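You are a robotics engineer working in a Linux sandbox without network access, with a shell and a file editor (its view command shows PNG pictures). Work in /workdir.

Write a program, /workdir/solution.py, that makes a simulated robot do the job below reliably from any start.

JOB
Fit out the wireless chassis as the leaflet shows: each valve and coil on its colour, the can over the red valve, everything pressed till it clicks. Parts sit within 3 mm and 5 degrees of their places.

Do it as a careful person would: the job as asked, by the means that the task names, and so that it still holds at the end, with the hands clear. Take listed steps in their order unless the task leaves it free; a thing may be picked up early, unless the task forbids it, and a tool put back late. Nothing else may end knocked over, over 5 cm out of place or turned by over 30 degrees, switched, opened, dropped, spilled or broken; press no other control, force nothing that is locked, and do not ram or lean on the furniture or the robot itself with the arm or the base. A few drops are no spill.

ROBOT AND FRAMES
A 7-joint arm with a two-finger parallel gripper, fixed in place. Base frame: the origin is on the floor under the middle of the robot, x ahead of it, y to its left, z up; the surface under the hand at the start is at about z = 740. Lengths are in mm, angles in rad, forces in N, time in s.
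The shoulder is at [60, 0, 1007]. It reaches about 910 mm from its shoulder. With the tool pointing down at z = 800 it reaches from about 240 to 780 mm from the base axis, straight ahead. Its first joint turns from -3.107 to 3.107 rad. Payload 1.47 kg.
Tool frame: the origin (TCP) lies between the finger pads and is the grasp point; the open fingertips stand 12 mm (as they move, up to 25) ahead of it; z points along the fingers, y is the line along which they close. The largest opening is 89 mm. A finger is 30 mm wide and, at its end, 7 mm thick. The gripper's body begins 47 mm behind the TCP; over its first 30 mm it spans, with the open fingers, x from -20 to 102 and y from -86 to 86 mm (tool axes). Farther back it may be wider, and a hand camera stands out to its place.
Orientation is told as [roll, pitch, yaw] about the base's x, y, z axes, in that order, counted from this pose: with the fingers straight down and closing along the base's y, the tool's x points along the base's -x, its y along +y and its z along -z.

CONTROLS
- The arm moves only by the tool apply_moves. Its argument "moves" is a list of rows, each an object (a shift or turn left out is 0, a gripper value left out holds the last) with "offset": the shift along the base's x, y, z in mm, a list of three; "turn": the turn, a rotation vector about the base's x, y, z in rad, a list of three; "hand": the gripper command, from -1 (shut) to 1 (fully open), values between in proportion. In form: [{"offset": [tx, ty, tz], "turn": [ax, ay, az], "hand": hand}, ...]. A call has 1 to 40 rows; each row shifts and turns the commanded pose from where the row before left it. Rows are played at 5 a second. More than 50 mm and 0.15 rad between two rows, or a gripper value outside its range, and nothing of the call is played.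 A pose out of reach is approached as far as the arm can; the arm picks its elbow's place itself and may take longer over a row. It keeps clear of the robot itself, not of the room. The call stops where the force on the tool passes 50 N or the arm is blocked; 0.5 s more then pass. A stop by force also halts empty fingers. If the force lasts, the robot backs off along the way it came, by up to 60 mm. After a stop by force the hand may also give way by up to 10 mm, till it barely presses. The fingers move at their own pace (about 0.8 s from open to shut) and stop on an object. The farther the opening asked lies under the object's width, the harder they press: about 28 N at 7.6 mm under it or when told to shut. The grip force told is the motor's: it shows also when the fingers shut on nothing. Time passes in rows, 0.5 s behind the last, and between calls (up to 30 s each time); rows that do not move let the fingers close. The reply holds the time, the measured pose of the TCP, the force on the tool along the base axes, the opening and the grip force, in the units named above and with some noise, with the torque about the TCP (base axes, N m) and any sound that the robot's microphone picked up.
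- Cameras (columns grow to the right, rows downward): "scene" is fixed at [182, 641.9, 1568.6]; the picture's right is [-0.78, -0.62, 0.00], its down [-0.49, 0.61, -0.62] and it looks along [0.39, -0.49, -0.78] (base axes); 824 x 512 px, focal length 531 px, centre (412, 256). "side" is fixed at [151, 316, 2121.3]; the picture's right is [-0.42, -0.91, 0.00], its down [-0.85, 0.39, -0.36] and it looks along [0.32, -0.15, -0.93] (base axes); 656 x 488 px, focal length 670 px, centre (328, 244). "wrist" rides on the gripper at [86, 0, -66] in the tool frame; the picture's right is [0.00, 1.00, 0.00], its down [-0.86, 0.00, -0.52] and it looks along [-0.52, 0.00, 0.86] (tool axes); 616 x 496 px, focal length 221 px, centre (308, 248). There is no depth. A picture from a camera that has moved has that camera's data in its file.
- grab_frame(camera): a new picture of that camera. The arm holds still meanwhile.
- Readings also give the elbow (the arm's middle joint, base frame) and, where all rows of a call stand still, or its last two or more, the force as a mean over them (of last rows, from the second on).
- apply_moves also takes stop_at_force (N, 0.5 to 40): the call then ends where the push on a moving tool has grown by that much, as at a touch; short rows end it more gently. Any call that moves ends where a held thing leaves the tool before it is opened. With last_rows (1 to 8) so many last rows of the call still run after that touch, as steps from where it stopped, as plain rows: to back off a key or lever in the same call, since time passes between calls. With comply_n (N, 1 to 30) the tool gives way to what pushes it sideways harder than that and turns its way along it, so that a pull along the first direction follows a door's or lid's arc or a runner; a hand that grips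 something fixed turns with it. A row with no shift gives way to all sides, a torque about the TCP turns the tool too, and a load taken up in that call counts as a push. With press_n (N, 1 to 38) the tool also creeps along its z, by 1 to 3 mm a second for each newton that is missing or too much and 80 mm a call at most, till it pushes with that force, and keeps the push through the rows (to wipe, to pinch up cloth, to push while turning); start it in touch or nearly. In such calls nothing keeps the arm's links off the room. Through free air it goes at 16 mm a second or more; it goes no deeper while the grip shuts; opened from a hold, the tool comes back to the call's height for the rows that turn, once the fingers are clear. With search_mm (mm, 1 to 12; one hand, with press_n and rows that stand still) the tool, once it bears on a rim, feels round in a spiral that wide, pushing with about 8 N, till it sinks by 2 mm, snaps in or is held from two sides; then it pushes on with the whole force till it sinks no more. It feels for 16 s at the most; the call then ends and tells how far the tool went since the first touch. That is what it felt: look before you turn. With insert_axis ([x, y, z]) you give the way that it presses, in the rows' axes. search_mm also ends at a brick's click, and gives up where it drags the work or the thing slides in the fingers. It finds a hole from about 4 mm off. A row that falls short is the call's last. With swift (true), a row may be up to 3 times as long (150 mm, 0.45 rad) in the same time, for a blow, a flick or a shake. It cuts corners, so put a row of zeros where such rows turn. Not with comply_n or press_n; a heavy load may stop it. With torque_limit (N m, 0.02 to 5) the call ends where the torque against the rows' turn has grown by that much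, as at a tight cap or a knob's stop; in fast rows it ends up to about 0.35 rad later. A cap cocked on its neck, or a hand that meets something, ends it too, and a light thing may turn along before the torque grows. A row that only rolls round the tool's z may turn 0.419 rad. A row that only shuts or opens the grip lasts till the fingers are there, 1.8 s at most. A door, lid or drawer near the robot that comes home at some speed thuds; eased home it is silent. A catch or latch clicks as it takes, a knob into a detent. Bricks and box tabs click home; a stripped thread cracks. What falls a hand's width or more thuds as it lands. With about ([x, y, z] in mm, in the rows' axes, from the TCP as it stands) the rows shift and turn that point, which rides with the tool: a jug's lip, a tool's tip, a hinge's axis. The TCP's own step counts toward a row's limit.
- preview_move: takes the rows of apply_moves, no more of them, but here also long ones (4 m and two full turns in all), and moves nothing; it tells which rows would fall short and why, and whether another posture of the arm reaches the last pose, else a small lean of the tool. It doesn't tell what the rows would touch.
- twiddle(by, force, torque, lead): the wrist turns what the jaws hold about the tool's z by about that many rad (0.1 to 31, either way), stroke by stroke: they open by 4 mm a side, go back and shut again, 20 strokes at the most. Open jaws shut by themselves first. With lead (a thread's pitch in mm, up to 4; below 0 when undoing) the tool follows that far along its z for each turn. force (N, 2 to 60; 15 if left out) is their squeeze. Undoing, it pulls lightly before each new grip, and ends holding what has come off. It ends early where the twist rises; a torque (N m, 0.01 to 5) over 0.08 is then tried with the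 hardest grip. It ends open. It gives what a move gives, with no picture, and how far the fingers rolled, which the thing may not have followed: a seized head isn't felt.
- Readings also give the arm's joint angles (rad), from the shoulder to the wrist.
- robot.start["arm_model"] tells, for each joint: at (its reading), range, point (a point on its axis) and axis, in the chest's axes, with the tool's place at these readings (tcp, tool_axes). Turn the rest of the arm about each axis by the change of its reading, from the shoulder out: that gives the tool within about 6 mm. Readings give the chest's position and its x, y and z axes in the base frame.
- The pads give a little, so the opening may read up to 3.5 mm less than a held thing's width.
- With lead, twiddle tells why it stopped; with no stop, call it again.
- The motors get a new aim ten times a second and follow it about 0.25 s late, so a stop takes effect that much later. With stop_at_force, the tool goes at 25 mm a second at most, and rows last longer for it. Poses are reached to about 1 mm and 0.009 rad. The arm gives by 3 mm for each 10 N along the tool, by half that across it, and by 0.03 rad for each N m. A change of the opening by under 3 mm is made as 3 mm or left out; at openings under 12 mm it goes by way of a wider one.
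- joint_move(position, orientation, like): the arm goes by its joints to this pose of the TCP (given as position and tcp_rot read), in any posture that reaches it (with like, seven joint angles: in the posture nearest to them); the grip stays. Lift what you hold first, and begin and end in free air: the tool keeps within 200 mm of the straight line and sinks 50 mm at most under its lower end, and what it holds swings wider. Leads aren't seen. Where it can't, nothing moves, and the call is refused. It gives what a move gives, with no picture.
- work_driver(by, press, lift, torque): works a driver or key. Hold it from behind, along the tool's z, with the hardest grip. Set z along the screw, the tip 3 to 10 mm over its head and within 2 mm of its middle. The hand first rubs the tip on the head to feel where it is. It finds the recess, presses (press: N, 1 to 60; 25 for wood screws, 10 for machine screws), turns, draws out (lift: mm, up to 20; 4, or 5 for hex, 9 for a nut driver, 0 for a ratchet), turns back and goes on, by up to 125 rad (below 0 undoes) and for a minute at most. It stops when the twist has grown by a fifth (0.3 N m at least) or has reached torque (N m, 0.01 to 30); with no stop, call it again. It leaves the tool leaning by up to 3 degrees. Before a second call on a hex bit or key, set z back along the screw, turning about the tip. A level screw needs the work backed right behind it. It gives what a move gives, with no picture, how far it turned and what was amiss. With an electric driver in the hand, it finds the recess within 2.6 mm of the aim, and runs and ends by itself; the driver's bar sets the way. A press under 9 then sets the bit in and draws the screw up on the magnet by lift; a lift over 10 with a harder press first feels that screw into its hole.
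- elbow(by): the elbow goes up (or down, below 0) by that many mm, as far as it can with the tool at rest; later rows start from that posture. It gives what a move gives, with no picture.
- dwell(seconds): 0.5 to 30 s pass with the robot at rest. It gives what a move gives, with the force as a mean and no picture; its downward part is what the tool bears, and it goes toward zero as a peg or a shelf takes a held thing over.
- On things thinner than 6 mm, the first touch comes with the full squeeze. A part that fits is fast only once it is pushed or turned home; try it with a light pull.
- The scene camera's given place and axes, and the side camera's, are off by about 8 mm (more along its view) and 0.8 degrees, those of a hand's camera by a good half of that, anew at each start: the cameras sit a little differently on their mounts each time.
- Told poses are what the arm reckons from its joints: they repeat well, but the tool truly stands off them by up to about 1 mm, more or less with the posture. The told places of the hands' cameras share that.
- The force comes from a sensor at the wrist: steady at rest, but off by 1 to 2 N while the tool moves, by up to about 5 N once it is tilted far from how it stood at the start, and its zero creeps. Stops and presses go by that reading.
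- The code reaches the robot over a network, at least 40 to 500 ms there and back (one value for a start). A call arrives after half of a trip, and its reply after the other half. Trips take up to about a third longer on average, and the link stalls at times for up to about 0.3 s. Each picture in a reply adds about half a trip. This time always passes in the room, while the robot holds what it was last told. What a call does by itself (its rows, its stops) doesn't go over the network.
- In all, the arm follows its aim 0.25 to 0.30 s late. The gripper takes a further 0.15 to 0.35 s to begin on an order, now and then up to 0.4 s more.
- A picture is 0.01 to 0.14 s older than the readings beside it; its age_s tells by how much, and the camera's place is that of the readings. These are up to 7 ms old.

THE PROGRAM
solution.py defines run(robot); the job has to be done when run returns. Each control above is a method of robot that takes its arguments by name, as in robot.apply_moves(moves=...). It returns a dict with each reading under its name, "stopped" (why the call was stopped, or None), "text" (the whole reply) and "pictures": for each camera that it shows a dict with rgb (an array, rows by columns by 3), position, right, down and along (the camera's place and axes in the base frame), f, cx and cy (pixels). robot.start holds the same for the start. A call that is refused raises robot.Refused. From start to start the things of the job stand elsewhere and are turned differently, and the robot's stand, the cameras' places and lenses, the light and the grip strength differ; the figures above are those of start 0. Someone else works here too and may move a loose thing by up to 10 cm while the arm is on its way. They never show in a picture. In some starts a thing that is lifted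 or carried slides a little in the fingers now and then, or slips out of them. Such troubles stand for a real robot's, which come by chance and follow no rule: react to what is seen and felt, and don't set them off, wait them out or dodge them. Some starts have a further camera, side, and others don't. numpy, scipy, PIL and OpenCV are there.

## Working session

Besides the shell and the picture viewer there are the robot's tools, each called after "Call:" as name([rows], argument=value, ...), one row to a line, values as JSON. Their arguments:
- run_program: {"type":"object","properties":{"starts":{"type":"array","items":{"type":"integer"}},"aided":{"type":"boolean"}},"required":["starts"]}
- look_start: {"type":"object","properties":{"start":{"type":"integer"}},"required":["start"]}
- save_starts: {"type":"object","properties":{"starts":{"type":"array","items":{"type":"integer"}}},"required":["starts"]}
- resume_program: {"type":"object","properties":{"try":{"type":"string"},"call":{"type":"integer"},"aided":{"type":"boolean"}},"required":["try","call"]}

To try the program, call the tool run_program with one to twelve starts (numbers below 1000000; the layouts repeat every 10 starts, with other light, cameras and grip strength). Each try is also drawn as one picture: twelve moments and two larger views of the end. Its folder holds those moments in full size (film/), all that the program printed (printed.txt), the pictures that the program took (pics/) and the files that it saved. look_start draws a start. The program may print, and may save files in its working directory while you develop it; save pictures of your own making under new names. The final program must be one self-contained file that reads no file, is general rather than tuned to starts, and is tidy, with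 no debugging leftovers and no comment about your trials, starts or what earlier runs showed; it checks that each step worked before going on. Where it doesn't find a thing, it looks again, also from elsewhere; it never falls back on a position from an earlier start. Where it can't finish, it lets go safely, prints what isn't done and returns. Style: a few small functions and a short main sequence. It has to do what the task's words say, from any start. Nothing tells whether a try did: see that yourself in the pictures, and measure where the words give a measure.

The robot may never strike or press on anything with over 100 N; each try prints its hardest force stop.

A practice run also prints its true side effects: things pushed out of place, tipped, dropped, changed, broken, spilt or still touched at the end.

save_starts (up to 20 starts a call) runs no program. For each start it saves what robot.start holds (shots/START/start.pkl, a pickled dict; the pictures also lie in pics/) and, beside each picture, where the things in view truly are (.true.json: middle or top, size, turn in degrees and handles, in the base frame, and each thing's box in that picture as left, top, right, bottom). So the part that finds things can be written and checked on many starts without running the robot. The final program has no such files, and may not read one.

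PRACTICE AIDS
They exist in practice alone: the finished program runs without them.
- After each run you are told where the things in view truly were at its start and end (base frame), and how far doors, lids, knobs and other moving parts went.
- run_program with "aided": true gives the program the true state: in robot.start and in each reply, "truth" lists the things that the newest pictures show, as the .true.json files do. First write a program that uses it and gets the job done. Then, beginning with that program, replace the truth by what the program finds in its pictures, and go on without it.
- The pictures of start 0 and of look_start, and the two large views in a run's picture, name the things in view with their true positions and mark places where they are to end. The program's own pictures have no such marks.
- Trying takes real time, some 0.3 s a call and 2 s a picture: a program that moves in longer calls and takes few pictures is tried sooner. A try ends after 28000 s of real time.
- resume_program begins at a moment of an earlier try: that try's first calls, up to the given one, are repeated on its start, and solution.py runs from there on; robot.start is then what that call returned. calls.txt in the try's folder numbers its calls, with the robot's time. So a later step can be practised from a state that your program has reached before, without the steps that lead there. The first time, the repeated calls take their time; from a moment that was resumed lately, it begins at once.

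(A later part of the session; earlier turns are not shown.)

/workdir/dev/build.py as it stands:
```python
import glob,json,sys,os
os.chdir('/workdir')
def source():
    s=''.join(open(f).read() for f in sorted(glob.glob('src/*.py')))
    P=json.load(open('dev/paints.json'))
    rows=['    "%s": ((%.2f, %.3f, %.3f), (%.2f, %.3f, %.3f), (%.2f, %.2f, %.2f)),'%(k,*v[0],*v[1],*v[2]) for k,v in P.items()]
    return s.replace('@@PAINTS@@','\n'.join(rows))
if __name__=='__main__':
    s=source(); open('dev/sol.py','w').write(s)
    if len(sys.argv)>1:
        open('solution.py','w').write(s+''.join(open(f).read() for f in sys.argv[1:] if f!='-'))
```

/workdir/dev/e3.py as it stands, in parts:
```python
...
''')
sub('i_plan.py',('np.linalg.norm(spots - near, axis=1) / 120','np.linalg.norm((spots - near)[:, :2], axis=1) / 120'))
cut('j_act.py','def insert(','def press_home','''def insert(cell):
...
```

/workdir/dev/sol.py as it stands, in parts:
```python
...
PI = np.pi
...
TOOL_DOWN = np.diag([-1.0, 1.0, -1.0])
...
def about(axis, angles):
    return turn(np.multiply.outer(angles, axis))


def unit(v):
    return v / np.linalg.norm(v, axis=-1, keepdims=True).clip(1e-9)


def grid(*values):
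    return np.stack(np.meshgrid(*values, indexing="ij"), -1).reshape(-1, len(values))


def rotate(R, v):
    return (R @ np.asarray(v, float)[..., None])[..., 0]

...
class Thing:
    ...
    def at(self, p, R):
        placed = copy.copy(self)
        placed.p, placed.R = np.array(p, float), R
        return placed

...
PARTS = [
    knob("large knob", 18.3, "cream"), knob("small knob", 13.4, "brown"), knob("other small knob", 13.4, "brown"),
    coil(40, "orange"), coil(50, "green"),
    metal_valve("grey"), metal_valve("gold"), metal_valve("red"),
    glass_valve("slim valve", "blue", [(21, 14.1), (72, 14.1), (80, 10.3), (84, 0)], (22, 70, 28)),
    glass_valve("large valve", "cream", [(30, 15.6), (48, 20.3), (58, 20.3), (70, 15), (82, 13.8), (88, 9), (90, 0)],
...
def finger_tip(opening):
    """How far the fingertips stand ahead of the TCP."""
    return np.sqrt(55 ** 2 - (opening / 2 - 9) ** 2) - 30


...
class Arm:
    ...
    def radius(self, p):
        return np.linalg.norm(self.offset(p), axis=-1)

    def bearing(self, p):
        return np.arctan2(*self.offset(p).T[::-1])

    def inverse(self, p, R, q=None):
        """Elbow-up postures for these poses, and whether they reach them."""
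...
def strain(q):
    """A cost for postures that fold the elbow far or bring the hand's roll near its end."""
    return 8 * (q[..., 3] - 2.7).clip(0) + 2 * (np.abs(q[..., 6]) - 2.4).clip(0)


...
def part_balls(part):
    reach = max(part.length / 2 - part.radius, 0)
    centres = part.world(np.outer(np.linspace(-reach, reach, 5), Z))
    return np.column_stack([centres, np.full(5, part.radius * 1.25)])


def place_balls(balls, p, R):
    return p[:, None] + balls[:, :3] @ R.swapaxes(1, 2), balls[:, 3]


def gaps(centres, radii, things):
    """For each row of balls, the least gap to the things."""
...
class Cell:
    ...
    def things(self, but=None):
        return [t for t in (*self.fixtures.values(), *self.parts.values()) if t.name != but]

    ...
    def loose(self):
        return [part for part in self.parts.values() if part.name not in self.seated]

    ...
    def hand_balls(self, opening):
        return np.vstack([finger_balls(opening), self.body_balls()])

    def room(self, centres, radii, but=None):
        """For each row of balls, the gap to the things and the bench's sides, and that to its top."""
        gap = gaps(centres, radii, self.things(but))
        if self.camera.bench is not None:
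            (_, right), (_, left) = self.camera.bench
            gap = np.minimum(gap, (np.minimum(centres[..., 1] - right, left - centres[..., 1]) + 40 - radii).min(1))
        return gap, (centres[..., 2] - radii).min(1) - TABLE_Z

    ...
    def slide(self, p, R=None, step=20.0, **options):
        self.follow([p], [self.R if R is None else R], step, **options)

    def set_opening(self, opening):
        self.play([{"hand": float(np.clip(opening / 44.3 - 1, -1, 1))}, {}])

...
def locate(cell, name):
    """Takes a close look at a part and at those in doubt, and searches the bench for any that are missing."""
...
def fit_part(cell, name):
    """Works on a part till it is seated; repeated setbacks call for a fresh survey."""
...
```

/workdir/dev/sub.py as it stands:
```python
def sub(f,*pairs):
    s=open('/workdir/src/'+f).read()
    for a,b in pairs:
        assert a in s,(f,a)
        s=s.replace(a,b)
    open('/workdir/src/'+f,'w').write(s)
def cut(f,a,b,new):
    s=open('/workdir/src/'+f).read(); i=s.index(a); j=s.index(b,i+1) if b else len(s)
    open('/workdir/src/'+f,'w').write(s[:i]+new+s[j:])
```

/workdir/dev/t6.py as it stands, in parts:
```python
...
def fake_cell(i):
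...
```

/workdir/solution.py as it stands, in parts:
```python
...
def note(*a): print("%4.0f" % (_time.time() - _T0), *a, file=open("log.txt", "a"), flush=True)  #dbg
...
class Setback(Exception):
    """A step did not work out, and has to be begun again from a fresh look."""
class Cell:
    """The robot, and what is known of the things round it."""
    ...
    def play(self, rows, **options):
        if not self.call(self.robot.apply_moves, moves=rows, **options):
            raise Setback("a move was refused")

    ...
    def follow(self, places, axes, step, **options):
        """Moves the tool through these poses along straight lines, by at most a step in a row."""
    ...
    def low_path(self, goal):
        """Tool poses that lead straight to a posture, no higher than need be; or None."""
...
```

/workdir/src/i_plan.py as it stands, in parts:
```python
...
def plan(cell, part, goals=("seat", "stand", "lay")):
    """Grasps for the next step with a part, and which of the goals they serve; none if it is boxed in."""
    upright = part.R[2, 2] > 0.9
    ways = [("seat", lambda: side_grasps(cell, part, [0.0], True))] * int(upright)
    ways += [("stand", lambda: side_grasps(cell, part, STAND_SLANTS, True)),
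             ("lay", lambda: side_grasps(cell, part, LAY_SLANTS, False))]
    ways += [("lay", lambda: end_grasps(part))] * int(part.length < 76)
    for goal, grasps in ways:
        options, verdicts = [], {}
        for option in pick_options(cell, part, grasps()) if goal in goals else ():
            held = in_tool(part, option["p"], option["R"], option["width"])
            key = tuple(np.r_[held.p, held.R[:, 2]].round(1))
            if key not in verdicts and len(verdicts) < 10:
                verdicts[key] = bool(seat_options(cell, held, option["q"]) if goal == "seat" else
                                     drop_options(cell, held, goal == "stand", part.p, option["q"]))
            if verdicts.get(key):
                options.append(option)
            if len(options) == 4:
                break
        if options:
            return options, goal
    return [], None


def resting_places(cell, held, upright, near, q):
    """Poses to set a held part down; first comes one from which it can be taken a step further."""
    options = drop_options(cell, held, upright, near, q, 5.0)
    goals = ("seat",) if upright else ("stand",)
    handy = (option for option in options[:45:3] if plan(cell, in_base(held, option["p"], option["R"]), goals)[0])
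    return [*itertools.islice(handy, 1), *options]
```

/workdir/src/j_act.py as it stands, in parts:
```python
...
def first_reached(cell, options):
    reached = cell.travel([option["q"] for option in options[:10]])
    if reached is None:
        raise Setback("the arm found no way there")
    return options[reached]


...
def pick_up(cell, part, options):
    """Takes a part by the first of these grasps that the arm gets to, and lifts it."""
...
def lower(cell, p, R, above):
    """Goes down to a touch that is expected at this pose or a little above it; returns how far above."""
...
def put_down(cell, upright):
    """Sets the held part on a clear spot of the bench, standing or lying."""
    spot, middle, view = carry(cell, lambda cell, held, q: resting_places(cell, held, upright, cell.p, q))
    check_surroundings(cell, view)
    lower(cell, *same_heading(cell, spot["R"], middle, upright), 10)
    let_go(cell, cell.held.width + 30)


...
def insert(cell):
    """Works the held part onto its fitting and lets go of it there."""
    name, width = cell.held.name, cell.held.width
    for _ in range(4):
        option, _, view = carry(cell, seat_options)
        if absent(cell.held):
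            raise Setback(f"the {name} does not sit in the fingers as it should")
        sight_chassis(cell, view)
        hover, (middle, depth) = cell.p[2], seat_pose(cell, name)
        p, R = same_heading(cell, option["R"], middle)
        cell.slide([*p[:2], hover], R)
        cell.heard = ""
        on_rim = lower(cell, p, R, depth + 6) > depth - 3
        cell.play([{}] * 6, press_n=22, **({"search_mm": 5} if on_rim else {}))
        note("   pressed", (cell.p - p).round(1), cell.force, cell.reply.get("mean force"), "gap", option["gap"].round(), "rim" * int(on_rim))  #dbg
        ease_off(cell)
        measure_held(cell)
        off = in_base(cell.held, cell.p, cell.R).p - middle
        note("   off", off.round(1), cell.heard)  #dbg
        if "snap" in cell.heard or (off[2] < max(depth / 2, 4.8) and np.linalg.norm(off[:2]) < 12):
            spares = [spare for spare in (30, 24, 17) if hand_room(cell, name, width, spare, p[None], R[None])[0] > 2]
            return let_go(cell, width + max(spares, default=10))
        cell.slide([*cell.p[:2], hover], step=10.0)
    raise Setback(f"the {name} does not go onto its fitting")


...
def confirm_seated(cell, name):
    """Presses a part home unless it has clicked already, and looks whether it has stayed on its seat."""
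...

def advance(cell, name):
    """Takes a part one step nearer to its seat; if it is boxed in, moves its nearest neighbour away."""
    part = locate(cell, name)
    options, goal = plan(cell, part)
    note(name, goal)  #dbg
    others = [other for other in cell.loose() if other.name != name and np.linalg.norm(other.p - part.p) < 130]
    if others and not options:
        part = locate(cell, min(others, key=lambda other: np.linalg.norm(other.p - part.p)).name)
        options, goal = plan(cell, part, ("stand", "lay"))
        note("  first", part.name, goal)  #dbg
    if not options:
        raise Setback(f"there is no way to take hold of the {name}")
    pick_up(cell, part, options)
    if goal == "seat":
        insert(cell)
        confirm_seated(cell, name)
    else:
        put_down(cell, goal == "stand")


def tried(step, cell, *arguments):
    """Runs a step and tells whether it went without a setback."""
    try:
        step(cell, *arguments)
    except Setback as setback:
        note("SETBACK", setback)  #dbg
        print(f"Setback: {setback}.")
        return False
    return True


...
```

```bash
cd /workdir/dev; export OMP_NUM_THREADS=1 OPENBLAS_NUM_THREADS=1; cat sub.py; cat > stress.py <<'E'

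import random as _random
_left = [7]
_go = Cell.go_straight
def _stressed(self, goal):
    if self.held is not None and _left[0] and "valve" * 0 + self.held.name not in ("slim valve", "large valve") and _random.random() < 0.4:
        path = self.low_path(goal)
        if path is not None and len(path[0]) > 8:
            _left[0] -= 1
            k = _random.randrange(2, len(path[0]))
            self.follow(path[0][:k - 1], path[1][:k - 1], 20.0)
            name, self.held = self.held.name, None
            d = (path[0][k] - self.p) / 2
            self.play([{"offset": d.tolist(), "hand": 1.0}, {"offset": d.tolist()}, {}, {}])
            note("   slip at", self.p.round(), "stress")
            raise Setback(f"the {name} slipped out of the fingers")
    return _go(self, goal)
Cell.go_straight = _stressed
E
python3 - <<'E'
from sub import *
sub('/workdir/src/j_act.py',
('''        on_rim = lower(cell, p, R, depth + 6) > depth - 3
        cell.play([{}] * 6, press_n=22, **({"search_mm": 5} if on_rim else {}))''',
'''        touch = lower(cell, p, R, depth + 6)
        on_rim = touch > depth - 3
        cell.play([{}] * 6, press_n=22, **({"search_mm": 5} if on_rim else {}))'''),
('''        if "snap" in cell.heard or (off[2] < max(depth / 2, 4.8) and np.linalg.norm(off[:2]) < 12):''',
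'''        sunk = off[2] < max(depth / 2, 4.8) or (touch - off[2] > 0.7 * depth and off[2] < depth)
        if "snap" in cell.heard or (sunk and np.linalg.norm(off[:2]) < 12):'''))
E
cd ..; python3 dev/build.py dev/stress.py; tail -5 solution.py; cat runs/012_start35/calls.txt | sed -n '1,200p' | grep -n "" | sed -n '58,80p' | cut -c1-120
```

```text
def sub(f,*pairs):
    s=open('/workdir/src/'+f).read()
    for a,b in pairs:
        assert a in s,(f,a)
        s=s.replace(a,b)
    open('/workdir/src/'+f,'w').write(s)
def cut(f,a,b,new):
    s=open('/workdir/src/'+f).read(); i=s.index(a); j=s.index(b,i+1) if b else len(s)
    open('/workdir/src/'+f,'w').write(s[:i]+new+s[j:])
            self.play([{"offset": d.tolist(), "hand": 1.0}, {"offset": d.tolist()}, {}, {}])
            note("   slip at", self.p.round(), "stress")
            raise Setback(f"the {name} slipped out of the fingers")
    return _go(self, goal)
Cell.go_straight = _stressed
58:58 122.2 s grab_frame
59:59 124.4 s apply_moves
60:60 125.7 s joint_move
61:61 128.6 s joint_move
62:62 128.9 s grab_frame
63:63 130.9 s joint_move
64:64 131.1 s grab_frame
65:65 133.7 s joint_move
66:66 133.9 s grab_frame
67:67 135.6 s joint_move
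68:68 135.8 s grab_frame
69:69 138.6 s joint_move
70:70 138.8 s grab_frame
71:71 140.8 s joint_move
72:72 141.0 s grab_frame
73:73 144.3 s joint_move
74:74 144.6 s grab_frame
75:75 146.9 s joint_move
76:76 147.1 s grab_frame
77:77 157.2 s joint_move
78:78 157.4 s grab_frame
79:79 160.0 s joint_move
80:80 160.2 s grab_frameTraceback (most recent call last):
  File "<stdin>", line 2, in <module>
  File "/workdir/dev/sub.py", line 2, in sub
    s=open('/workdir/src/'+f).read()
      ~~~~^^^^^^^^^^^^^^^^^^^
FileNotFoundError: [Errno 2] No such file or directory: '/workdir/src//workdir/src/j_act.py'
```

```bash
cd /workdir/dev; export OMP_NUM_THREADS=1 OPENBLAS_NUM_THREADS=1; python3 - <<'E'
from sub import *
sub('j_act.py',
('''        on_rim = lower(cell, p, R, depth + 6) > depth - 3
        cell.play([{}] * 6, press_n=22, **({"search_mm": 5} if on_rim else {}))''',
'''        touch = lower(cell, p, R, depth + 6)
        on_rim = touch > depth - 3
        cell.play([{}] * 6, press_n=22, **({"search_mm": 5} if on_rim else {}))'''),
('''        if "snap" in cell.heard or (off[2] < max(depth / 2, 4.8) and np.linalg.norm(off[:2]) < 12):''',
'''        sunk = off[2] < max(depth / 2, 4.8) or off[2] < min(touch - 0.7 * depth, depth)
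        if "snap" in cell.heard or (sunk and np.linalg.norm(off[:2]) < 12):'''))
cut('j_act.py','def advance(','def tried(','''def drag(cell, part):
    """Draws a part a little way into the open, with the shut fingertips on its top."""
    stroke = drag_stroke(cell, part)
    cell.set_opening(0)
    option = first_reached(cell, drag_options(cell, part, stroke))
    lower(cell, option["p"], option["R"], 10)
    cell.slide(cell.p + stroke, step=3.0, press_n=7, insert_axis=[0, 0, -1])
    note("   dragged", stroke.round(), (cell.p - option["p"]).round(1), cell.force)  #dbg
    cell.slide(cell.p + 40 * Z, step=8.0)


def make_room(cell, part):
    """Helps with a part that can't be grasped: takes a neighbour that is in the way elsewhere, or drags it."""
    others = [other for other in cell.loose() if 0 < np.linalg.norm(other.p - part.p) < 130]
    without = copy.copy(cell)
    without.parts = {name: other for name, other in cell.parts.items() if other not in others}
    if others and plan(without, part)[0]:
        other = locate(cell, min(others, key=lambda other: np.linalg.norm(other.p - part.p)).name)
        options, goal = plan(cell, other, ("stand", "lay"))
        note("  first", other.name, goal)  #dbg
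        if options:
            pick_up(cell, other, options)
            return put_down(cell, goal == "stand")
    note("  first drag")  #dbg
    drag(cell, part)


def advance(cell, name):
    """Takes a part one step nearer to its seat."""
    part = locate(cell, name)
    options, goal = plan(cell, part)
    note(name, goal)  #dbg
    if not options:
        return make_room(cell, part)
    pick_up(cell, part, options)
    if goal == "seat":
        insert(cell)
        confirm_seated(cell, name)
    else:
        put_down(cell, goal == "stand")


''')
sub('i_plan.py',('def resting_places(','''def drag_stroke(cell, part):
    """The shift that takes a part farthest from other things and into reach; shorter where it would roll."""
    ways, balls = about(Z, np.arange(24) * PI / 12) @ X, part_balls(part)
    along = np.abs(ways @ part.R[:, 2]) if abs(part.R[2, 2]) < 0.7 else np.ones(24)
    gain = 0
    for length in (10, 25, 40):
        gain += gaps(balls[:, :3] + length * ways[:, None], part.radius, cell.things(part.name)).clip(None, 40)
        gain -= (cell.arm.radius(part.p + length * ways) - 780).clip(0)
    k = (gain + 8 * along).argmax()
    return ways[k] * (24 + 20 * along[k])


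def drag_options(cell, part, stroke):
    """Feasible poses that have the shut fingertips on top of a part at the start of this stroke, best first."""
    (low, high, width), axis, way = part.waist, part.R[:, 2], unit(stroke)
    if abs(axis[2]) > 0.7:
        top = part.p + part.length / 2 * Z + (part.radius - 5) * way
    else:
        station = (low + high - part.length) / 2 + (way @ axis) * ((high - low) / 2 - 4)
        top = part.p + station * axis + width / 2 * Z - 4 * (way - (way @ axis) * axis)
    yaw, lean = grid(np.arange(12) * PI / 6, (0, 0.3, 0.6, 0.9, 1.0)).T
    R = about(Z, cell.arm.bearing(top) + PI + yaw) @ about(Y, lean) @ TOOL_DOWN
    p = top - rotate(R, finger_tip(0) * Z - 15 * np.sign(lean)[:, None] * X)
    gap = np.min([cell.room(*place_balls(cell.hand_balls(0), p + k * stroke, R), part.name) for k in (0, 0.5, 1)], (0, 1))
    above, reached = cell.arm.inverse(p + 25 * Z, R)
    fine = reached & cell.arm.inverse(p, R, above)[1] & (gap > 1) & (np.min(cell.room(*cell.arm.balls(above)), 0) > 25)
    score = gap.clip(None, 10) / 4 - 3 * lean - strain(above) - 0.3 * np.abs(above - cell.q).max(1)
    return [dict(p=p[i], R=R[i], q=above[i]) for i in np.argsort(-score) if fine[i]]


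def resting_places('''))
E
cd ..; python3 dev/build.py -; cd dev; cat > k9.py <<'E'
from t6 import *
cell=fake_cell(15); cell.opening=89; cell.parts={}; del cell.fixtures['rack'], cell.fixtures['loudspeaker']
for k,mode in ((0,'up'),(1,'up'),(3,0),(3,45),(3,90),(5,0),(5,90),(10,0),(10,90)):
    P=PARTS[k]; o=f'{P.name} {mode}:'; B=about(Z,0.55)
    for r in (860,890,895,900,905,910,915):
        R={'up':np.eye(3),'down':about(X,PI)}.get(mode); h=P.length/2
        if R is None: R=B@about(Z,np.radians(mode))@about(Y,PI/2); h=P.radius
        part=P.at(B@X*r+[60,0,740+h],R); s=drag_stroke(cell,part); n=len(drag_options(cell,part,s)); o+=f' {r}:{n}'
    print(o,(B.T@s).round(),flush=True)
E
python3 k9.py; grep -n "" ../runs/012_start35/calls.txt | awk '$2>170 && $2<200' | cut -c1-60 | tr '\n' ';'
```

```text
large knob up: 860:7 890:2 895:2 900:1 905:0 910:0 915:0 [-44.   1.   0.]
small knob up: 860:6 890:2 895:1 900:0 905:0 910:0 915:0 [-44.   1.   0.]
orange coil 0: 860:7 890:4 895:2 900:2 905:1 910:0 915:0 [-44.   1.   0.]
orange coil 45: 860:6 890:2 895:1 900:0 905:0 910:0 915:0 [-38.   1.   0.]
orange coil 90: 860:6 890:0 895:0 900:0 905:0 910:0 915:0 [-25.   1.   0.]
grey valve 0: 860:7 890:2 895:2 900:2 905:1 910:0 915:0 [-44.   1.   0.]
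grey valve 90: 860:6 890:0 895:0 900:0 905:0 910:0 915:0 [-25.   1.   0.]
can 0: 860:9 890:6 895:6 900:6 905:4 910:4 915:2 [-44.   1.   0.]
can 90: 860:6 890:1 895:0 900:0 905:0 910:0 915:0 [-25.   1.   0.]
85:85 173.8 s joint_move;86:86 173.9 s grab_frame;87:87 176.2 s joint_move;88:88 176.4 s grab_frame;89:89 196.3 s apply_moves;90:90 198.8 s joint_move;91:91 199.0 s grab_frame;
```

```bash
cd /workdir/dev; export OMP_NUM_THREADS=1 OPENBLAS_NUM_THREADS=1; python3 - <<'E'
from sub import *
sub('i_plan.py',('(0, 0.3, 0.6, 0.9, 1.0)).T','(0, 0.3, 0.6, 0.9, 1.08)).T'),('(part.radius - 5) * way','(part.radius - 4) * way'))
E
cd ..; python3 dev/build.py -; cd dev; sed -i 's/(860,890,895,900,905,910,915)/(890,895,900,903,906,910)/' k9.py; python3 k9.py
```

```text
large knob up: 890:4 895:2 900:2 903:1 906:1 910:0 [-44.   1.   0.]
small knob up: 890:2 895:2 900:1 903:0 906:0 910:0 [-44.   1.   0.]
orange coil 0: 890:4 895:2 900:2 903:2 906:1 910:1 [-44.   1.   0.]
orange coil 45: 890:2 895:1 900:1 903:0 906:0 910:0 [-38.   1.   0.]
orange coil 90: 890:1 895:0 900:0 903:0 906:0 910:0 [-25.   1.   0.]
grey valve 0: 890:4 895:2 900:2 903:1 906:1 910:0 [-44.   1.   0.]
grey valve 90: 890:1 895:0 900:0 903:0 906:0 910:0 [-25.   1.   0.]
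can 0: 890:6 895:6 900:6 903:4 906:4 910:4 [-44.   1.   0.]
can 90: 890:1 895:0 900:0 903:0 906:0 910:0 [-25.   1.   0.]
```

```bash
cd /workdir; cat > dev/only1.py <<'E'

def run(robot):
    note(list(robot.start))
    cell = Cell(robot)
    fit_part(cell, "large knob")
    note("END")
E
python3 dev/build.py dev/only1.py
```

```text
(no output)
```

Call:
resume_program(try="012_start35", call=91, aided=true)

```text
start 35: the program ran to its end; ended at 599 s after 190 calls; force stops 0; side effects: none; picture: runs/013_start35/film.png
truly, at the start (base frame, mm): wireless chassis middle [429.0, 23.0, 792.0], turned -81.0 degrees; red radio valve middle [477.0, -293.0, 755.0], turned 88.0 degrees; gold radio valve middle [749.0, -238.0, 755.0], turned -13.0 degrees; grey radio valve middle [576.0, -433.0, 755.0], turned -155.0 degrees; large glass valve middle [682.0, -80.0, 759.0], turned 48.0 degrees; slim glass valve middle [454.0, -190.0, 754.0], turned 80.0 degrees; green tuning coil middle [656.0, 97.0, 755.0], turned 162.0 degrees; orange tuning coil middle [747.0, 237.0, 755.0], turned 46.0 degrees; small control knob middle [662.0, 26.0, 750.0], turned -64.0 degrees; large control knob middle [833.0, 353.0, 750.0], turned 72.0 degrees; small control knob middle [758.0, 134.0, 750.0], turned 76.0 degrees; screening can middle [452.0, 306.0, 762.0], turned 47.0 degrees
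truly, at the end (base frame, mm): wireless chassis middle [429.0, 23.0, 792.0], turned -81.0 degrees; red radio valve middle [477.0, -293.0, 755.0], turned 88.0 degrees; gold radio valve middle [749.0, -238.0, 755.0], turned -13.0 degrees; grey radio valve middle [576.0, -433.0, 755.0], turned -155.0 degrees; large glass valve middle [682.0, -80.0, 759.0], turned 48.0 degrees; slim glass valve middle [454.0, -190.0, 754.0], turned 80.0 degrees; green tuning coil middle [656.0, 97.0, 755.0], turned 162.0 degrees; orange tuning coil middle [747.0, 237.0, 755.0], turned 46.0 degrees; small control knob middle [662.0, 26.0, 750.0], turned -64.0 degrees; large control knob middle [856.0, 445.0, 750.0], turned 74.0 degrees; small control knob middle [758.0, 134.0, 750.0], turned 76.0 degrees; screening can middle [452.0, 306.0, 762.0], turned 47.0 degrees; extension loudspeaker middle [962.0, 500.0, 860.0], turned -78.0 degrees; wireless leaflet middle [928.0, -36.0, 873.0], turned -97.0 degrees
Setback: the arm found no way there.
Setback: the arm found no way there.
Setback: the arm found no way there.
Setback: the arm found no way there.
Setback: the arm found no way there.
Setback: the arm found no way there.
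Setback: the arm found no way there.
Setback: the arm found no way there.
Setback: the arm found no way there.
Setback: the arm found no way there.
```

```bash
cd /workdir; grep -v 'flip\|shade\|survey' runs/013_start35/log.txt | cut -c1-220 | head -40; cat runs/013_start35/printed.txt | head -3
```

```text
 116 ['stopped', 'text', 'time_s', 'position', 'tcp_rot', 'wrist_force', 'moment', 'grip_width', 'finger_force', 'joint angles', 'elbow', 'chest position', 'chest axes', 'taken', 'truth', 'pictures', 'arm_model']
 116    reply  {'taken': ''}
 160 calibrated [ 1.786 -0.816  0.402 -0.005 -0.006  0.003] [429.7  21.9 739.4] 5272 14
 164 fixtures [ 210. -660. 1080.  660.] [('leaflet', 909, -42, -91), ('loudspeaker', 968, 493, -72), ('rack', 615, -298, 89), ('chassis', 429, 21, -80)]
 191   look24 large knob [847.3 441.8 750. ] tilt 0 az 0 q 8.1 px 3743 edges 0.83 | err [ 0.3 -0.2  0. ] tilt 0
 192 large knob None
 192   first drag
 199    reply stopped in row 14: touch 
 199    touched [-0.1  0.6  0.6] [ 0.6 -0.3  1. ]
 202    dragged [-38. -22.   0.] [-35.4 -21.  -19.5] [2.9 1.6 6.2]
 207   look24 large knob [849.1 441.8 750. ] tilt 0 az 0 q 7.9 px 3625 edges 0.69 | err [ 0.1 -0.2  0. ] tilt 0
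 208 large knob None
 208   first drag
 214    reply stopped in row 13: touch 
 214    touched [-0.   0.4  0.8] [ 0.6 -0.3  0.6]
 217    dragged [-38. -22.   0.] [-35.2 -20.9 -19.4] [3.1 1.5 5.6]
 222   look24 large knob [856.4 444.1 750. ] tilt 0 az 0 q 8.0 px 3650 edges 0.75 | err [ 0.4 -0.9  0. ] tilt 0
 223 large knob None
 223   first drag
 224 SETBACK the arm found no way there
 229   look24 large knob [856.3 444.4 750. ] tilt 0 az 0 q 8.1 px 3637 edges 0.65 | err [ 0.3 -0.6  0. ] tilt 0
 230 large knob None
 230   first drag
 232 SETBACK the arm found no way there
 239   look24 large knob [856.4 444.5 750. ] tilt 0 az 0 q 7.8 px 3708 edges 0.77 | err [ 0.4 -0.5  0. ] tilt 0
 240 large knob None
 240   first drag
 242 SETBACK the arm found no way there
 249   look24 large knob [856.4 444.6 750. ] tilt 0 az 0 q 7.9 px 3708 edges 0.79 | err [ 0.4 -0.4  0. ] tilt 0
 250 large knob None
 250   first drag
 252 SETBACK the arm found no way there
 296 calibrated [ 1.734 -0.868  0.543 -0.005 -0.006  0.004] [429.6  21.7 739.4] 5117 14
 300 fixtures [ 210. -650. 1070.  650.] [('leaflet', 909, -33, -90), ('loudspeaker', 963, 489, -75), ('rack', 615, -300, 89), ('chassis', 429, 21, -80)]
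 324   look24 large knob [856.1 444.6 750. ] tilt 0 az 0 q 8.0 px 3661 edges 0.81 | err [ 0.1 -0.4  0. ] tilt 0
 325 large knob None
 325   first drag
 327 SETBACK the arm found no way there
 333   look24 large knob [856.2 444.6 750. ] tilt 0 az 0 q 7.9 px 3758 edges 0.82 | err [ 0.2 -0.4 -0. ] tilt 0
 333 large knob None
Setback: the arm found no way there.
Setback: the arm found no way there.
Setback: the arm found no way there.
```

```bash
cd /workdir/dev; export OMP_NUM_THREADS=1 OPENBLAS_NUM_THREADS=1; mkdir -p attic; cp ../src/i_plan.py attic/i_plan_drag.py; cp ../src/j_act.py attic/j_act_drag.py; python3 - <<'E'
from sub import *
cut('i_plan.py','def drag_stroke(','def resting_places(','')
sub('i_plan.py',('int(part.length < 76)','int(part.length < 80)'))
cut('j_act.py','def drag(','def tried(','''def make_room(cell, part):
    """Takes a neighbour away from a part that can't be grasped."""
    others = [other for other in cell.loose() if 0 < np.linalg.norm(other.p - part.p) < 130]
    for other in sorted(others, key=lambda other: np.linalg.norm(other.p - part.p)):
        other = locate(cell, other.name)
        options, goal = plan(cell, other, ("stand", "lay"))
        note("  first", other.name, goal)  #dbg
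        if options:
            pick_up(cell, other, options)
            return put_down(cell, goal == "stand")
    raise Setback(f"there is no way to take hold of the {part.name}")


def advance(cell, name):
    """Takes a part one step nearer to its seat."""
    part = locate(cell, name)
    options, goal = plan(cell, part)
    note(name, goal)  #dbg
    if not options:
        return make_room(cell, part)
    pick_up(cell, part, options)
    if goal == "seat":
        insert(cell)
        confirm_seated(cell, name)
    else:
        put_down(cell, goal == "stand")


''')
E
cd ..; python3 dev/build.py dev/stress.py; cd dev; (python3 k4.py 1 25 valve > /tmp/a.txt &  python3 k4.py 2 25 valve > /tmp/b.txt; wait); cat /tmp/a.txt /tmp/b.txt | grep -v "seat$"; cat /tmp/a.txt /tmp/b.txt | wc -l
```

```text
50
```

Call:
run_program(starts=[40,41,42,43,44,45,46,47,48,49], aided=true)

```text
start 40: the program ran to its end; ended at 1831 s after 872 calls; force stops 1, the hardest at 51 N; side effects: none; picture: runs/014_start40/film.png
truly, at the start (base frame, mm): wireless chassis middle [563.0, 57.0, 792.0], turned -90.0 degrees; red radio valve middle [593.0, -338.0, 789.0], turned -167.0 degrees; gold radio valve middle [427.0, -161.0, 755.0], turned -56.0 degrees; grey radio valve middle [761.0, -49.0, 755.0], turned -85.0 degrees; large glass valve middle [733.0, -138.0, 759.0], turned -31.0 degrees; slim glass valve middle [602.0, -246.0, 759.0], turned 52.0 degrees; green tuning coil middle [705.0, 298.0, 755.0], turned 78.0 degrees; orange tuning coil middle [664.0, 507.0, 755.0], turned -7.0 degrees; small control knob middle [462.0, 511.0, 750.0], turned -66.0 degrees; large control knob middle [747.0, 45.0, 750.0], turned -159.0 degrees; small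 control knob middle [420.0, 131.0, 750.0], turned 121.0 degrees; screening can middle [595.0, 436.0, 762.0], turned -11.0 degrees
truly, at the end (base frame, mm): wireless chassis middle [563.0, 57.0, 792.0], turned -90.0 degrees; red radio valve middle [566.0, 175.0, 825.0], turned -167.0 degrees; gold radio valve middle [624.0, 108.0, 825.0], turned -27.0 degrees; grey radio valve middle [560.0, 103.0, 825.0], turned -52.0 degrees; large glass valve middle [559.0, 27.0, 831.0], turned -112.0 degrees; slim glass valve middle [556.0, -51.0, 828.0], turned -40.0 degrees; green tuning coil middle [628.0, 176.0, 811.0], turned 167.0 degrees; orange tuning coil middle [625.0, 38.0, 806.0], turned -170.0 degrees; small control knob middle [499.0, -43.0, 796.0], turned -101.0 degrees; large control knob middle [499.0, 57.0, 796.0], turned 151.0 degrees; small control knob middle [498.0, 157.0, 796.0], turned 110.0 degrees; screening can middle [566.0, 175.0, 824.0], turned -140.0 degrees; wireless leaflet middle [938.0, 12.0, 873.0], turned -96.0 degrees
Setback: the large knob slipped out of the fingers.
Setback: the can has moved.
Setback: the orange coil slipped out of the fingers.
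Setback: the orange coil did not click.
Setback: the green coil slipped out of the fingers.
Setback: the green coil slipped out of the fingers.
Setback: the green coil slipped out of the fingers.
Setback: the grey valve slipped out of the fingers.
Setback: the grey valve slipped out of the fingers.
Setback: the fingers met something on their way to the grey valve.
Setback: the fingers met something on their way to the grey valve.
All parts are pressed home.

start 41: the program ran to its end; ended at 2215 s after 1005 calls; force stops 0; side effects: none; picture: runs/014_start41/film.png
truly, at the start (base frame, mm): wireless chassis middle [507.0, 10.0, 792.0], turned -161.0 degrees; red radio valve middle [720.0, -246.0, 755.0], turned -158.0 degrees; gold radio valve middle [505.0, -356.0, 755.0], turned -150.0 degrees; grey radio valve middle [736.0, -172.0, 755.0], turned -65.0 degrees; large glass valve middle [732.0, -315.0, 759.0], turned -10.0 degrees; slim glass valve middle [636.0, -401.0, 754.0], turned 0.0 degrees; green tuning coil middle [606.0, 241.0, 755.0], turned 134.0 degrees; orange tuning coil middle [654.0, 394.0, 755.0], turned 66.0 degrees; small control knob middle [585.0, 428.0, 750.0], turned 96.0 degrees; large control knob middle [711.0, 196.0, 750.0], turned 34.0 degrees; small control knob middle [756.0, 263.0, 750.0], turned 133.0 degrees; screening can middle [409.0, 318.0, 762.0], turned 4.0 degrees
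truly, at the end (base frame, mm): wireless chassis middle [507.0, 10.0, 792.0], turned -161.0 degrees; red radio valve middle [620.0, 44.0, 825.0], turned 49.0 degrees; gold radio valve middle [574.0, -33.0, 825.0], turned 150.0 degrees; grey radio valve middle [550.0, 27.0, 825.0], turned -160.0 degrees; large glass valve middle [477.0, 4.0, 831.0], turned 169.0 degrees; slim glass valve middle [402.0, -17.0, 828.0], turned 165.0 degrees; green tuning coil middle [640.0, -14.0, 811.0], turned 90.0 degrees; orange tuning coil middle [508.0, -55.0, 806.0], turned 55.0 degrees; small control knob middle [391.0, 39.0, 796.0], turned 71.0 degrees; large control knob middle [301.0, 469.0, 750.0], turned 113.0 degrees; small control knob middle [581.0, 103.0, 796.0], turned 113.0 degrees; screening can middle [620.0, 44.0, 824.0], turned -55.0 degrees; wireless leaflet middle [926.0, 124.0, 873.0], turned -100.0 degrees; valve rack middle [618.0, -280.0, 748.0], turned -90.0 degrees
Setback: the large knob slipped out of the fingers.
Setback: the large knob slipped out of the fingers.
Setback: the large knob slipped out of the fingers.
Setback: the large knob slipped out of the fingers.
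Setback: the large knob slipped out of the fingers.
Setback: the large knob slipped out of the fingers.
Setback: the large knob slipped out of the fingers.
Setback: the large knob slipped out of the fingers.
Not done: large knob.

start 42: the program ran to its end; ended at 1624 s after 935 calls; force stops 1, the hardest at 52 N; side effects: none; picture: runs/014_start42/film.png
truly, at the start (base frame, mm): wireless chassis middle [525.0, 118.0, 792.0], turned 3.0 degrees; red radio valve middle [623.0, -64.0, 755.0], turned -128.0 degrees; gold radio valve middle [497.0, -54.0, 755.0], turned -60.0 degrees; grey radio valve middle [599.0, -385.0, 755.0], turned -101.0 degrees; large glass valve middle [504.0, -148.0, 759.0], turned -75.0 degrees; slim glass valve middle [706.0, -383.0, 754.0], turned -79.0 degrees; green tuning coil middle [523.0, 426.0, 755.0], turned -11.0 degrees; orange tuning coil middle [794.0, 431.0, 755.0], turned -172.0 degrees; small control knob middle [776.0, 273.0, 750.0], turned -83.0 degrees; large control knob middle [574.0, 313.0, 750.0], turned 136.0 degrees; small control knob middle [691.0, 345.0, 750.0], turned -101.0 degrees; screening can middle [374.0, 304.0, 762.0], turned 88.0 degrees
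truly, at the end (base frame, mm): wireless chassis middle [525.0, 118.0, 792.0], turned 3.0 degrees; red radio valve middle [407.0, 116.0, 825.0], turned -122.0 degrees; gold radio valve middle [472.0, 177.0, 825.0], turned -35.0 degrees; grey radio valve middle [479.0, 113.0, 825.0], turned -160.0 degrees; large glass valve middle [555.0, 115.0, 831.0], turned -149.0 degrees; slim glass valve middle [633.0, 115.0, 828.0], turned 154.0 degrees; green tuning coil middle [404.0, 178.0, 811.0], turned 16.0 degrees; orange tuning coil middle [542.0, 181.0, 806.0], turned 129.0 degrees; small control knob middle [628.0, 58.0, 796.0], turned -123.0 degrees; large control knob middle [528.0, 54.0, 796.0], turned 141.0 degrees; small control knob middle [428.0, 49.0, 796.0], turned -138.0 degrees; screening can middle [407.0, 116.0, 824.0], turned 125.0 degrees
Setback: the fingers did not close on the small knob as they should.
Setback: the other small knob slipped out of the fingers.
Setback: the orange coil slipped out of the fingers.
Setback: the green coil slipped out of the fingers.
Setback: the grey valve slipped out of the fingers.
Setback: the grey valve slipped out of the fingers.
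Setback: the grey valve slipped out of the fingers.
Setback: the grey valve slipped out of the fingers.
All parts are pressed home.

start 43: the program ran to its end; ended at 2659 s after 1577 calls; force stops 0; side effects: radio valve grey on the floor; picture: runs/014_start43/film.png
truly, at the start (base frame, mm): wireless chassis middle [542.0, 16.0, 792.0], turned 100.0 degrees; red radio valve middle [528.0, -490.0, 755.0], turned 71.0 degrees; gold radio valve middle [515.0, -187.0, 755.0], turned -122.0 degrees; grey radio valve middle [477.0, -406.0, 765.0], turned -155.0 degrees; large glass valve middle [713.0, -243.0, 759.0], turned 43.0 degrees; slim glass valve middle [403.0, -322.0, 754.0], turned -92.0 degrees; green tuning coil middle [727.0, -44.0, 755.0], turned -19.0 degrees; orange tuning coil middle [518.0, 445.0, 755.0], turned -76.0 degrees; small control knob middle [719.0, 37.0, 750.0], turned -58.0 degrees; large control knob middle [739.0, 124.0, 750.0], turned -160.0 degrees; small control knob middle [513.0, 219.0, 750.0], turned -121.0 degrees; screening can middle [803.0, 332.0, 762.0], turned 150.0 degrees; valve rack middle [507.0, -330.0, 748.0], turned -94.0 degrees
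truly, at the end (base frame, mm): wireless chassis middle [542.0, 16.0, 792.0], turned 100.0 degrees; red radio valve middle [558.0, -101.0, 825.0], turned -140.0 degrees; gold radio valve middle [489.0, -44.0, 825.0], turned -50.0 degrees; grey radio valve middle [1064.0, -560.0, 15.0], turned -118.0 degrees; large glass valve middle [541.0, 46.0, 831.0], turned 131.0 degrees; slim glass valve middle [531.0, 124.0, 828.0], turned -58.0 degrees; green tuning coil middle [496.0, -111.0, 811.0], turned -76.0 degrees; orange tuning coil middle [477.0, 25.0, 806.0], turned -160.0 degrees; small control knob middle [622.0, -72.0, 796.0], turned -77.0 degrees; large control knob middle [605.0, 27.0, 796.0], turned 49.0 degrees; small control knob middle [588.0, 125.0, 796.0], turned -141.0 degrees; screening can middle [558.0, -101.0, 824.0], turned 66.0 degrees; valve rack middle [507.0, -329.0, 748.0], turned -94.0 degrees; wireless leaflet middle [913.0, -110.0, 873.0], turned -80.0 degrees
Setback: the large knob slipped out of the fingers.
Setback: the small knob slipped out of the fingers.
Setback: the large knob slipped out of the fingers.
Setback: the large knob slipped out of the fingers.
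Setback: the fingers did not close on the small knob as they should.
Setback: the orange coil slipped out of the fingers.
Setback: the grey valve slipped out of the fingers.
Setback: the grey valve is not to be seen.
Setback: the grey valve is not to be seen.
Setback: the grey valve is not to be seen.
Setback: the grey valve is not to be seen.
Setback: the grey valve is not to be seen.
Setback: the grey valve is not to be seen.
Setback: the grey valve is not to be seen.
Setback: the grey valve is not to be seen.
Setback: the grey valve is not to be seen.
Setback: the red valve slipped out of the fingers.
Setback: the red valve slipped out of the fingers.
Not done: grey valve.

start 44: the program ran to its end; ended at 1615 s after 926 calls; force stops 0; side effects: none; picture: runs/014_start44/film.png
truly, at the start (base frame, mm): wireless chassis middle [456.0, -7.0, 792.0], turned 9.0 degrees; red radio valve middle [504.0, -278.0, 755.0], turned -150.0 degrees; gold radio valve middle [642.0, -418.0, 755.0], turned -174.0 degrees; grey radio valve middle [693.0, -156.0, 755.0], turned -4.0 degrees; large glass valve middle [530.0, -403.0, 759.0], turned -72.0 degrees; slim glass valve middle [725.0, -42.0, 754.0], turned -43.0 degrees; green tuning coil middle [681.0, 76.0, 755.0], turned -59.0 degrees; orange tuning coil middle [737.0, 330.0, 755.0], turned -134.0 degrees; small control knob middle [719.0, 158.0, 750.0], turned 40.0 degrees; large control knob middle [483.0, 493.0, 750.0], turned 35.0 degrees; small control knob middle [614.0, 248.0, 750.0], turned -176.0 degrees; screening can middle [418.0, 201.0, 762.0], turned 58.0 degrees
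truly, at the end (base frame, mm): wireless chassis middle [456.0, -7.0, 792.0], turned 9.0 degrees; red radio valve middle [339.0, -22.0, 825.0], turned 60.0 degrees; gold radio valve middle [397.0, 46.0, 825.0], turned -160.0 degrees; grey radio valve middle [411.0, -16.0, 825.0], turned 54.0 degrees; large glass valve middle [486.0, -6.0, 831.0], turned -68.0 degrees; slim glass valve middle [564.0, 3.0, 828.0], turned 118.0 degrees; green tuning coil middle [329.0, 39.0, 811.0], turned 136.0 degrees; orange tuning coil middle [466.0, 57.0, 806.0], turned 168.0 degrees; small control knob middle [619.0, 50.0, 750.0], turned -169.0 degrees; large control knob middle [466.0, -70.0, 796.0], turned 39.0 degrees; small control knob middle [368.0, -86.0, 796.0], turned 154.0 degrees; screening can middle [339.0, -22.0, 824.0], turned 109.0 degrees
Setback: the large knob slipped out of the fingers.
Setback: the large knob slipped out of the fingers.
Setback: the large knob slipped out of the fingers.
Setback: the other small knob slipped out of the fingers.
Setback: there is no way to take hold of the other small knob.
Setback: there is no way to take hold of the other small knob.
Setback: there is no way to take hold of the other small knob.
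Setback: there is no way to take hold of the other small knob.
Setback: there is no way to take hold of the other small knob.
Setback: there is no way to take hold of the other small knob.
Setback: there is no way to take hold of the other small knob.
Setback: there is no way to take hold of the other small knob.
Setback: there is no way to take hold of the other small knob.
Setback: the orange coil slipped out of the fingers.
Setback: the grey valve slipped out of the fingers.
Not done: other small knob.

start 45: the program ran to its end; ended at 1408 s after 809 calls; force stops 0; side effects: none; picture: runs/014_start45/film.png
truly, at the start (base frame, mm): wireless chassis middle [429.0, 22.0, 792.0], turned -81.0 degrees; red radio valve middle [477.0, -293.0, 755.0], turned 88.0 degrees; gold radio valve middle [748.0, -238.0, 755.0], turned -13.0 degrees; grey radio valve middle [576.0, -434.0, 755.0], turned -155.0 degrees; large glass valve middle [682.0, -80.0, 759.0], turned 48.0 degrees; slim glass valve middle [454.0, -190.0, 754.0], turned 80.0 degrees; green tuning coil middle [656.0, 96.0, 755.0], turned 162.0 degrees; orange tuning coil middle [747.0, 237.0, 755.0], turned 46.0 degrees; small control knob middle [662.0, 26.0, 750.0], turned -64.0 degrees; large control knob middle [834.0, 352.0, 750.0], turned 72.0 degrees; small control knob middle [758.0, 133.0, 750.0], turned 76.0 degrees; screening can middle [452.0, 306.0, 762.0], turned 47.0 degrees
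truly, at the end (base frame, mm): wireless chassis middle [429.0, 22.0, 792.0], turned -81.0 degrees; red radio valve middle [414.0, 140.0, 825.0], turned -176.0 degrees; gold radio valve middle [482.0, 82.0, 825.0], turned -50.0 degrees; grey radio valve middle [420.0, 68.0, 825.0], turned -121.0 degrees; large glass valve middle [430.0, -8.0, 831.0], turned 42.0 degrees; slim glass valve middle [439.0, -85.0, 828.0], turned 170.0 degrees; green tuning coil middle [475.0, 150.0, 811.0], turned 100.0 degrees; orange tuning coil middle [494.0, 13.0, 806.0], turned 130.0 degrees; small control knob middle [350.0, 111.0, 796.0], turned -92.0 degrees; large control knob middle [366.0, 12.0, 796.0], turned -8.0 degrees; small control knob middle [383.0, -87.0, 796.0], turned -14.0 degrees; screening can middle [414.0, 140.0, 824.0], turned 135.0 degrees
Setback: the large knob slipped out of the fingers.
Setback: the small knob slipped out of the fingers.
Setback: the green coil slipped out of the fingers.
Setback: the grey valve slipped out of the fingers.
Setback: the gold valve slipped out of the fingers.
Setback: the gold valve slipped out of the fingers.
Setback: the gold valve slipped out of the fingers.
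All parts are pressed home.

start 46: the program ran to its end; ended at 2023 s after 907 calls; force stops 0; side effects: none; picture: runs/014_start46/film.png
truly, at the start (base frame, mm): wireless chassis middle [480.0, 62.0, 792.0], turned 17.0 degrees; red radio valve middle [558.0, -172.0, 766.0], turned -172.0 degrees; gold radio valve middle [599.0, -381.0, 755.0], turned -176.0 degrees; grey radio valve middle [652.0, -400.0, 755.0], turned 50.0 degrees; large glass valve middle [433.0, -182.0, 759.0], turned -75.0 degrees; slim glass valve middle [717.0, -97.0, 754.0], turned 165.0 degrees; green tuning coil middle [418.0, 272.0, 755.0], turned 83.0 degrees; orange tuning coil middle [527.0, 293.0, 755.0], turned 31.0 degrees; small control knob middle [425.0, 353.0, 750.0], turned -95.0 degrees; large control knob middle [739.0, 60.0, 750.0], turned 14.0 degrees; small control knob middle [660.0, 439.0, 750.0], turned 13.0 degrees; screening can middle [615.0, 572.0, 762.0], turned -143.0 degrees
truly, at the end (base frame, mm): wireless chassis middle [480.0, 62.0, 792.0], turned 17.0 degrees; red radio valve middle [366.0, 31.0, 825.0], turned 158.0 degrees; gold radio valve middle [414.0, 106.0, 825.0], turned -160.0 degrees; grey radio valve middle [436.0, 46.0, 825.0], turned 168.0 degrees; large glass valve middle [509.0, 67.0, 831.0], turned 42.0 degrees; slim glass valve middle [585.0, 86.0, 828.0], turned -67.0 degrees; green tuning coil middle [347.0, 90.0, 811.0], turned 99.0 degrees; orange tuning coil middle [480.0, 127.0, 806.0], turned -44.0 degrees; small control knob middle [594.0, 30.0, 796.0], turned -169.0 degrees; large control knob middle [499.0, 1.0, 796.0], turned 144.0 degrees; small control knob middle [403.0, -29.0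, 796.0], turned -23.0 degrees; screening can middle [366.0, 31.0, 824.0], turned 134.0 degrees; valve rack middle [536.0, -208.0, 748.0], turned -104.0 degrees
Setback: the large knob slipped out of the fingers.
Setback: the large knob slipped out of the fingers.
Setback: the large knob slipped out of the fingers.
Setback: the large knob slipped out of the fingers.
Setback: the large knob slipped out of the fingers.
Setback: the large knob slipped out of the fingers.
Setback: the large knob slipped out of the fingers.
All parts are pressed home.

start 47: the program ran to its end; ended at 1608 s after 866 calls; force stops 0; side effects: none; picture: runs/014_start47/film.png
truly, at the start (base frame, mm): wireless chassis middle [499.0, -14.0, 792.0], turned -3.0 degrees; red radio valve middle [474.0, -340.0, 755.0], turned 118.0 degrees; gold radio valve middle [709.0, -403.0, 755.0], turned -57.0 degrees; grey radio valve middle [750.0, -114.0, 755.0], turned -147.0 degrees; large glass valve middle [741.0, -279.0, 759.0], turned -84.0 degrees; slim glass valve middle [648.0, -162.0, 754.0], turned 180.0 degrees; green tuning coil middle [627.0, 421.0, 755.0], turned -165.0 degrees; orange tuning coil middle [785.0, 386.0, 755.0], turned 148.0 degrees; small control knob middle [390.0, 274.0, 750.0], turned -86.0 degrees; large control knob middle [620.0, 305.0, 750.0], turned -104.0 degrees; small control knob middle [484.0, 314.0, 750.0], turned -67.0 degrees; screening can middle [383.0, 193.0, 762.0], turned -73.0 degrees; valve rack middle [609.0, -291.0, 748.0], turned -101.0 degrees
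truly, at the end (base frame, mm): wireless chassis middle [499.0, -14.0, 792.0], turned -3.0 degrees; red radio valve middle [381.0, -4.0, 825.0], turned -140.0 degrees; gold radio valve middle [452.0, 51.0, 825.0], turned -75.0 degrees; grey radio valve middle [452.0, -14.0, 825.0], turned 40.0 degrees; large glass valve middle [528.0, -19.0, 831.0], turned -10.0 degrees; slim glass valve middle [606.0, -27.0, 828.0], turned 68.0 degrees; green tuning coil middle [384.0, 58.0, 811.0], turned 101.0 degrees; orange tuning coil middle [522.0, 47.0, 806.0], turned -117.0 degrees; small control knob middle [595.0, -83.0, 796.0], turned -159.0 degrees; large control knob middle [495.0, -78.0, 796.0], turned -134.0 degrees; small control knob middle [395.0, -73.0, 796.0], turned -153.0 degrees; screening can middle [381.0, -4.0, 824.0], turned -24.0 degrees; valve rack middle [609.0, -291.0, 748.0], turned -101.0 degrees
Setback: the large knob slipped out of the fingers.
Setback: the large knob slipped out of the fingers.
Setback: the small knob slipped out of the fingers.
Setback: the orange coil slipped out of the fingers.
Setback: the orange coil slipped out of the fingers.
Setback: the orange coil slipped out of the fingers.
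Setback: the orange coil slipped out of the fingers.
Setback: the orange coil slipped out of the fingers.
All parts are pressed home.

start 48: the program ran to its end; ended at 1456 s after 817 calls; force stops 0; side effects: none; picture: runs/014_start48/film.png
truly, at the start (base frame, mm): wireless chassis middle [483.0, 128.0, 792.0], turned -178.0 degrees; red radio valve middle [488.0, -106.0, 755.0], turned 116.0 degrees; gold radio valve middle [755.0, -124.0, 755.0], turned 51.0 degrees; grey radio valve middle [700.0, -258.0, 755.0], turned -95.0 degrees; large glass valve middle [601.0, -258.0, 769.0], turned -141.0 degrees; slim glass valve middle [746.0, -37.0, 754.0], turned -119.0 degrees; green tuning coil middle [736.0, 73.0, 755.0], turned 21.0 degrees; orange tuning coil middle [452.0, 264.0, 755.0], turned -18.0 degrees; small control knob middle [585.0, 322.0, 750.0], turned -31.0 degrees; large control knob middle [719.0, 190.0, 750.0], turned -135.0 degrees; small control knob middle [696.0, 434.0, 750.0], turned -89.0 degrees; screening can middle [696.0, 316.0, 762.0], turned -128.0 degrees; valve rack middle [612.0, -200.0, 748.0], turned -90.0 degrees
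truly, at the end (base frame, mm): wireless chassis middle [483.0, 128.0, 792.0], turned -178.0 degrees; red radio valve middle [601.0, 128.0, 825.0], turned -31.0 degrees; gold radio valve middle [535.0, 68.0, 825.0], turned -83.0 degrees; grey radio valve middle [529.0, 131.0, 825.0], turned 129.0 degrees; large glass valve middle [453.0, 131.0, 831.0], turned -110.0 degrees; slim glass valve middle [375.0, 133.0, 828.0], turned -130.0 degrees; green tuning coil middle [603.0, 66.0, 811.0], turned 80.0 degrees; orange tuning coil middle [465.0, 66.0, 806.0], turned 90.0 degrees; small control knob middle [581.0, 195.0, 796.0], turned -46.0 degrees; large control knob middle [481.0, 192.0, 796.0], turned -60.0 degrees; small control knob middle [382.0, 189.0, 796.0], turned -179.0 degrees; screening can middle [601.0, 128.0, 824.0], turned -152.0 degrees; wireless leaflet middle [927.0, 10.0, 873.0], turned -95.0 degrees; valve rack middle [613.0, -200.0, 748.0], turned -90.0 degrees
Setback: the orange coil slipped out of the fingers.
Setback: the orange coil slipped out of the fingers.
Setback: the green coil slipped out of the fingers.
Setback: the grey valve slipped out of the fingers.
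Setback: the gold valve slipped out of the fingers.
Setback: the gold valve slipped out of the fingers.
Setback: the gold valve slipped out of the fingers.
All parts are pressed home.

start 49: the program ran to its end; ended at 1837 s after 966 calls; force stops 0; side effects: none; picture: runs/014_start49/film.png
truly, at the start (base frame, mm): wireless chassis middle [465.0, 36.0, 792.0], turned -52.0 degrees; red radio valve middle [730.0, -315.0, 755.0], turned -54.0 degrees; gold radio valve middle [740.0, -242.0, 755.0], turned -21.0 degrees; grey radio valve middle [445.0, -400.0, 755.0], turned -85.0 degrees; large glass valve middle [438.0, -238.0, 759.0], turned -115.0 degrees; slim glass valve middle [704.0, 71.0, 754.0], turned -68.0 degrees; green tuning coil middle [565.0, 315.0, 755.0], turned -58.0 degrees; orange tuning coil middle [610.0, 446.0, 755.0], turned 84.0 degrees; small control knob middle [393.0, 367.0, 750.0], turned 136.0 degrees; large control knob middle [663.0, 253.0, 750.0], turned 7.0 degrees; small control knob middle [658.0, 545.0, 750.0], turned 173.0 degrees; screening can middle [471.0, 463.0, 762.0], turned 1.0 degrees
truly, at the end (base frame, mm): wireless chassis middle [465.0, 36.0, 792.0], turned -52.0 degrees; red radio valve middle [396.0, 131.0, 825.0], turned 168.0 degrees; gold radio valve middle [483.0, 113.0, 825.0], turned 162.0 degrees; grey radio valve middle [435.0, 71.0, 825.0], turned 4.0 degrees; large glass valve middle [480.0, 10.0, 831.0], turned -128.0 degrees; slim glass valve middle [525.0, -54.0, 828.0], turned 53.0 degrees; green tuning coil middle [445.0, 169.0, 811.0], turned -39.0 degrees; orange tuning coil middle [526.0, 58.0, 806.0], turned 123.0 degrees; small control knob middle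 [353.0, 75.0, 796.0], turned 82.0 degrees; large control knob middle [415.0, -4.0, 796.0], turned -62.0 degrees; small control knob middle [476.0, -82.0, 796.0], turned 154.0 degrees; screening can middle [396.0, 131.0, 824.0], turned -101.0 degrees
Setback: the small knob slipped out of the fingers.
Setback: the other small knob slipped out of the fingers.
Setback: the fingers did not close on the other small knob as they should.
Setback: the fingers did not close on the other small knob as they should.
Setback: the other small knob slipped out of the fingers.
Setback: the can has moved.
Setback: the other small knob slipped out of the fingers.
Setback: the other small knob slipped out of the fingers.
Setback: the other small knob slipped out of the fingers.
Setback: the orange coil slipped out of the fingers.
Setback: the orange coil slipped out of the fingers.
All parts are pressed home.
```

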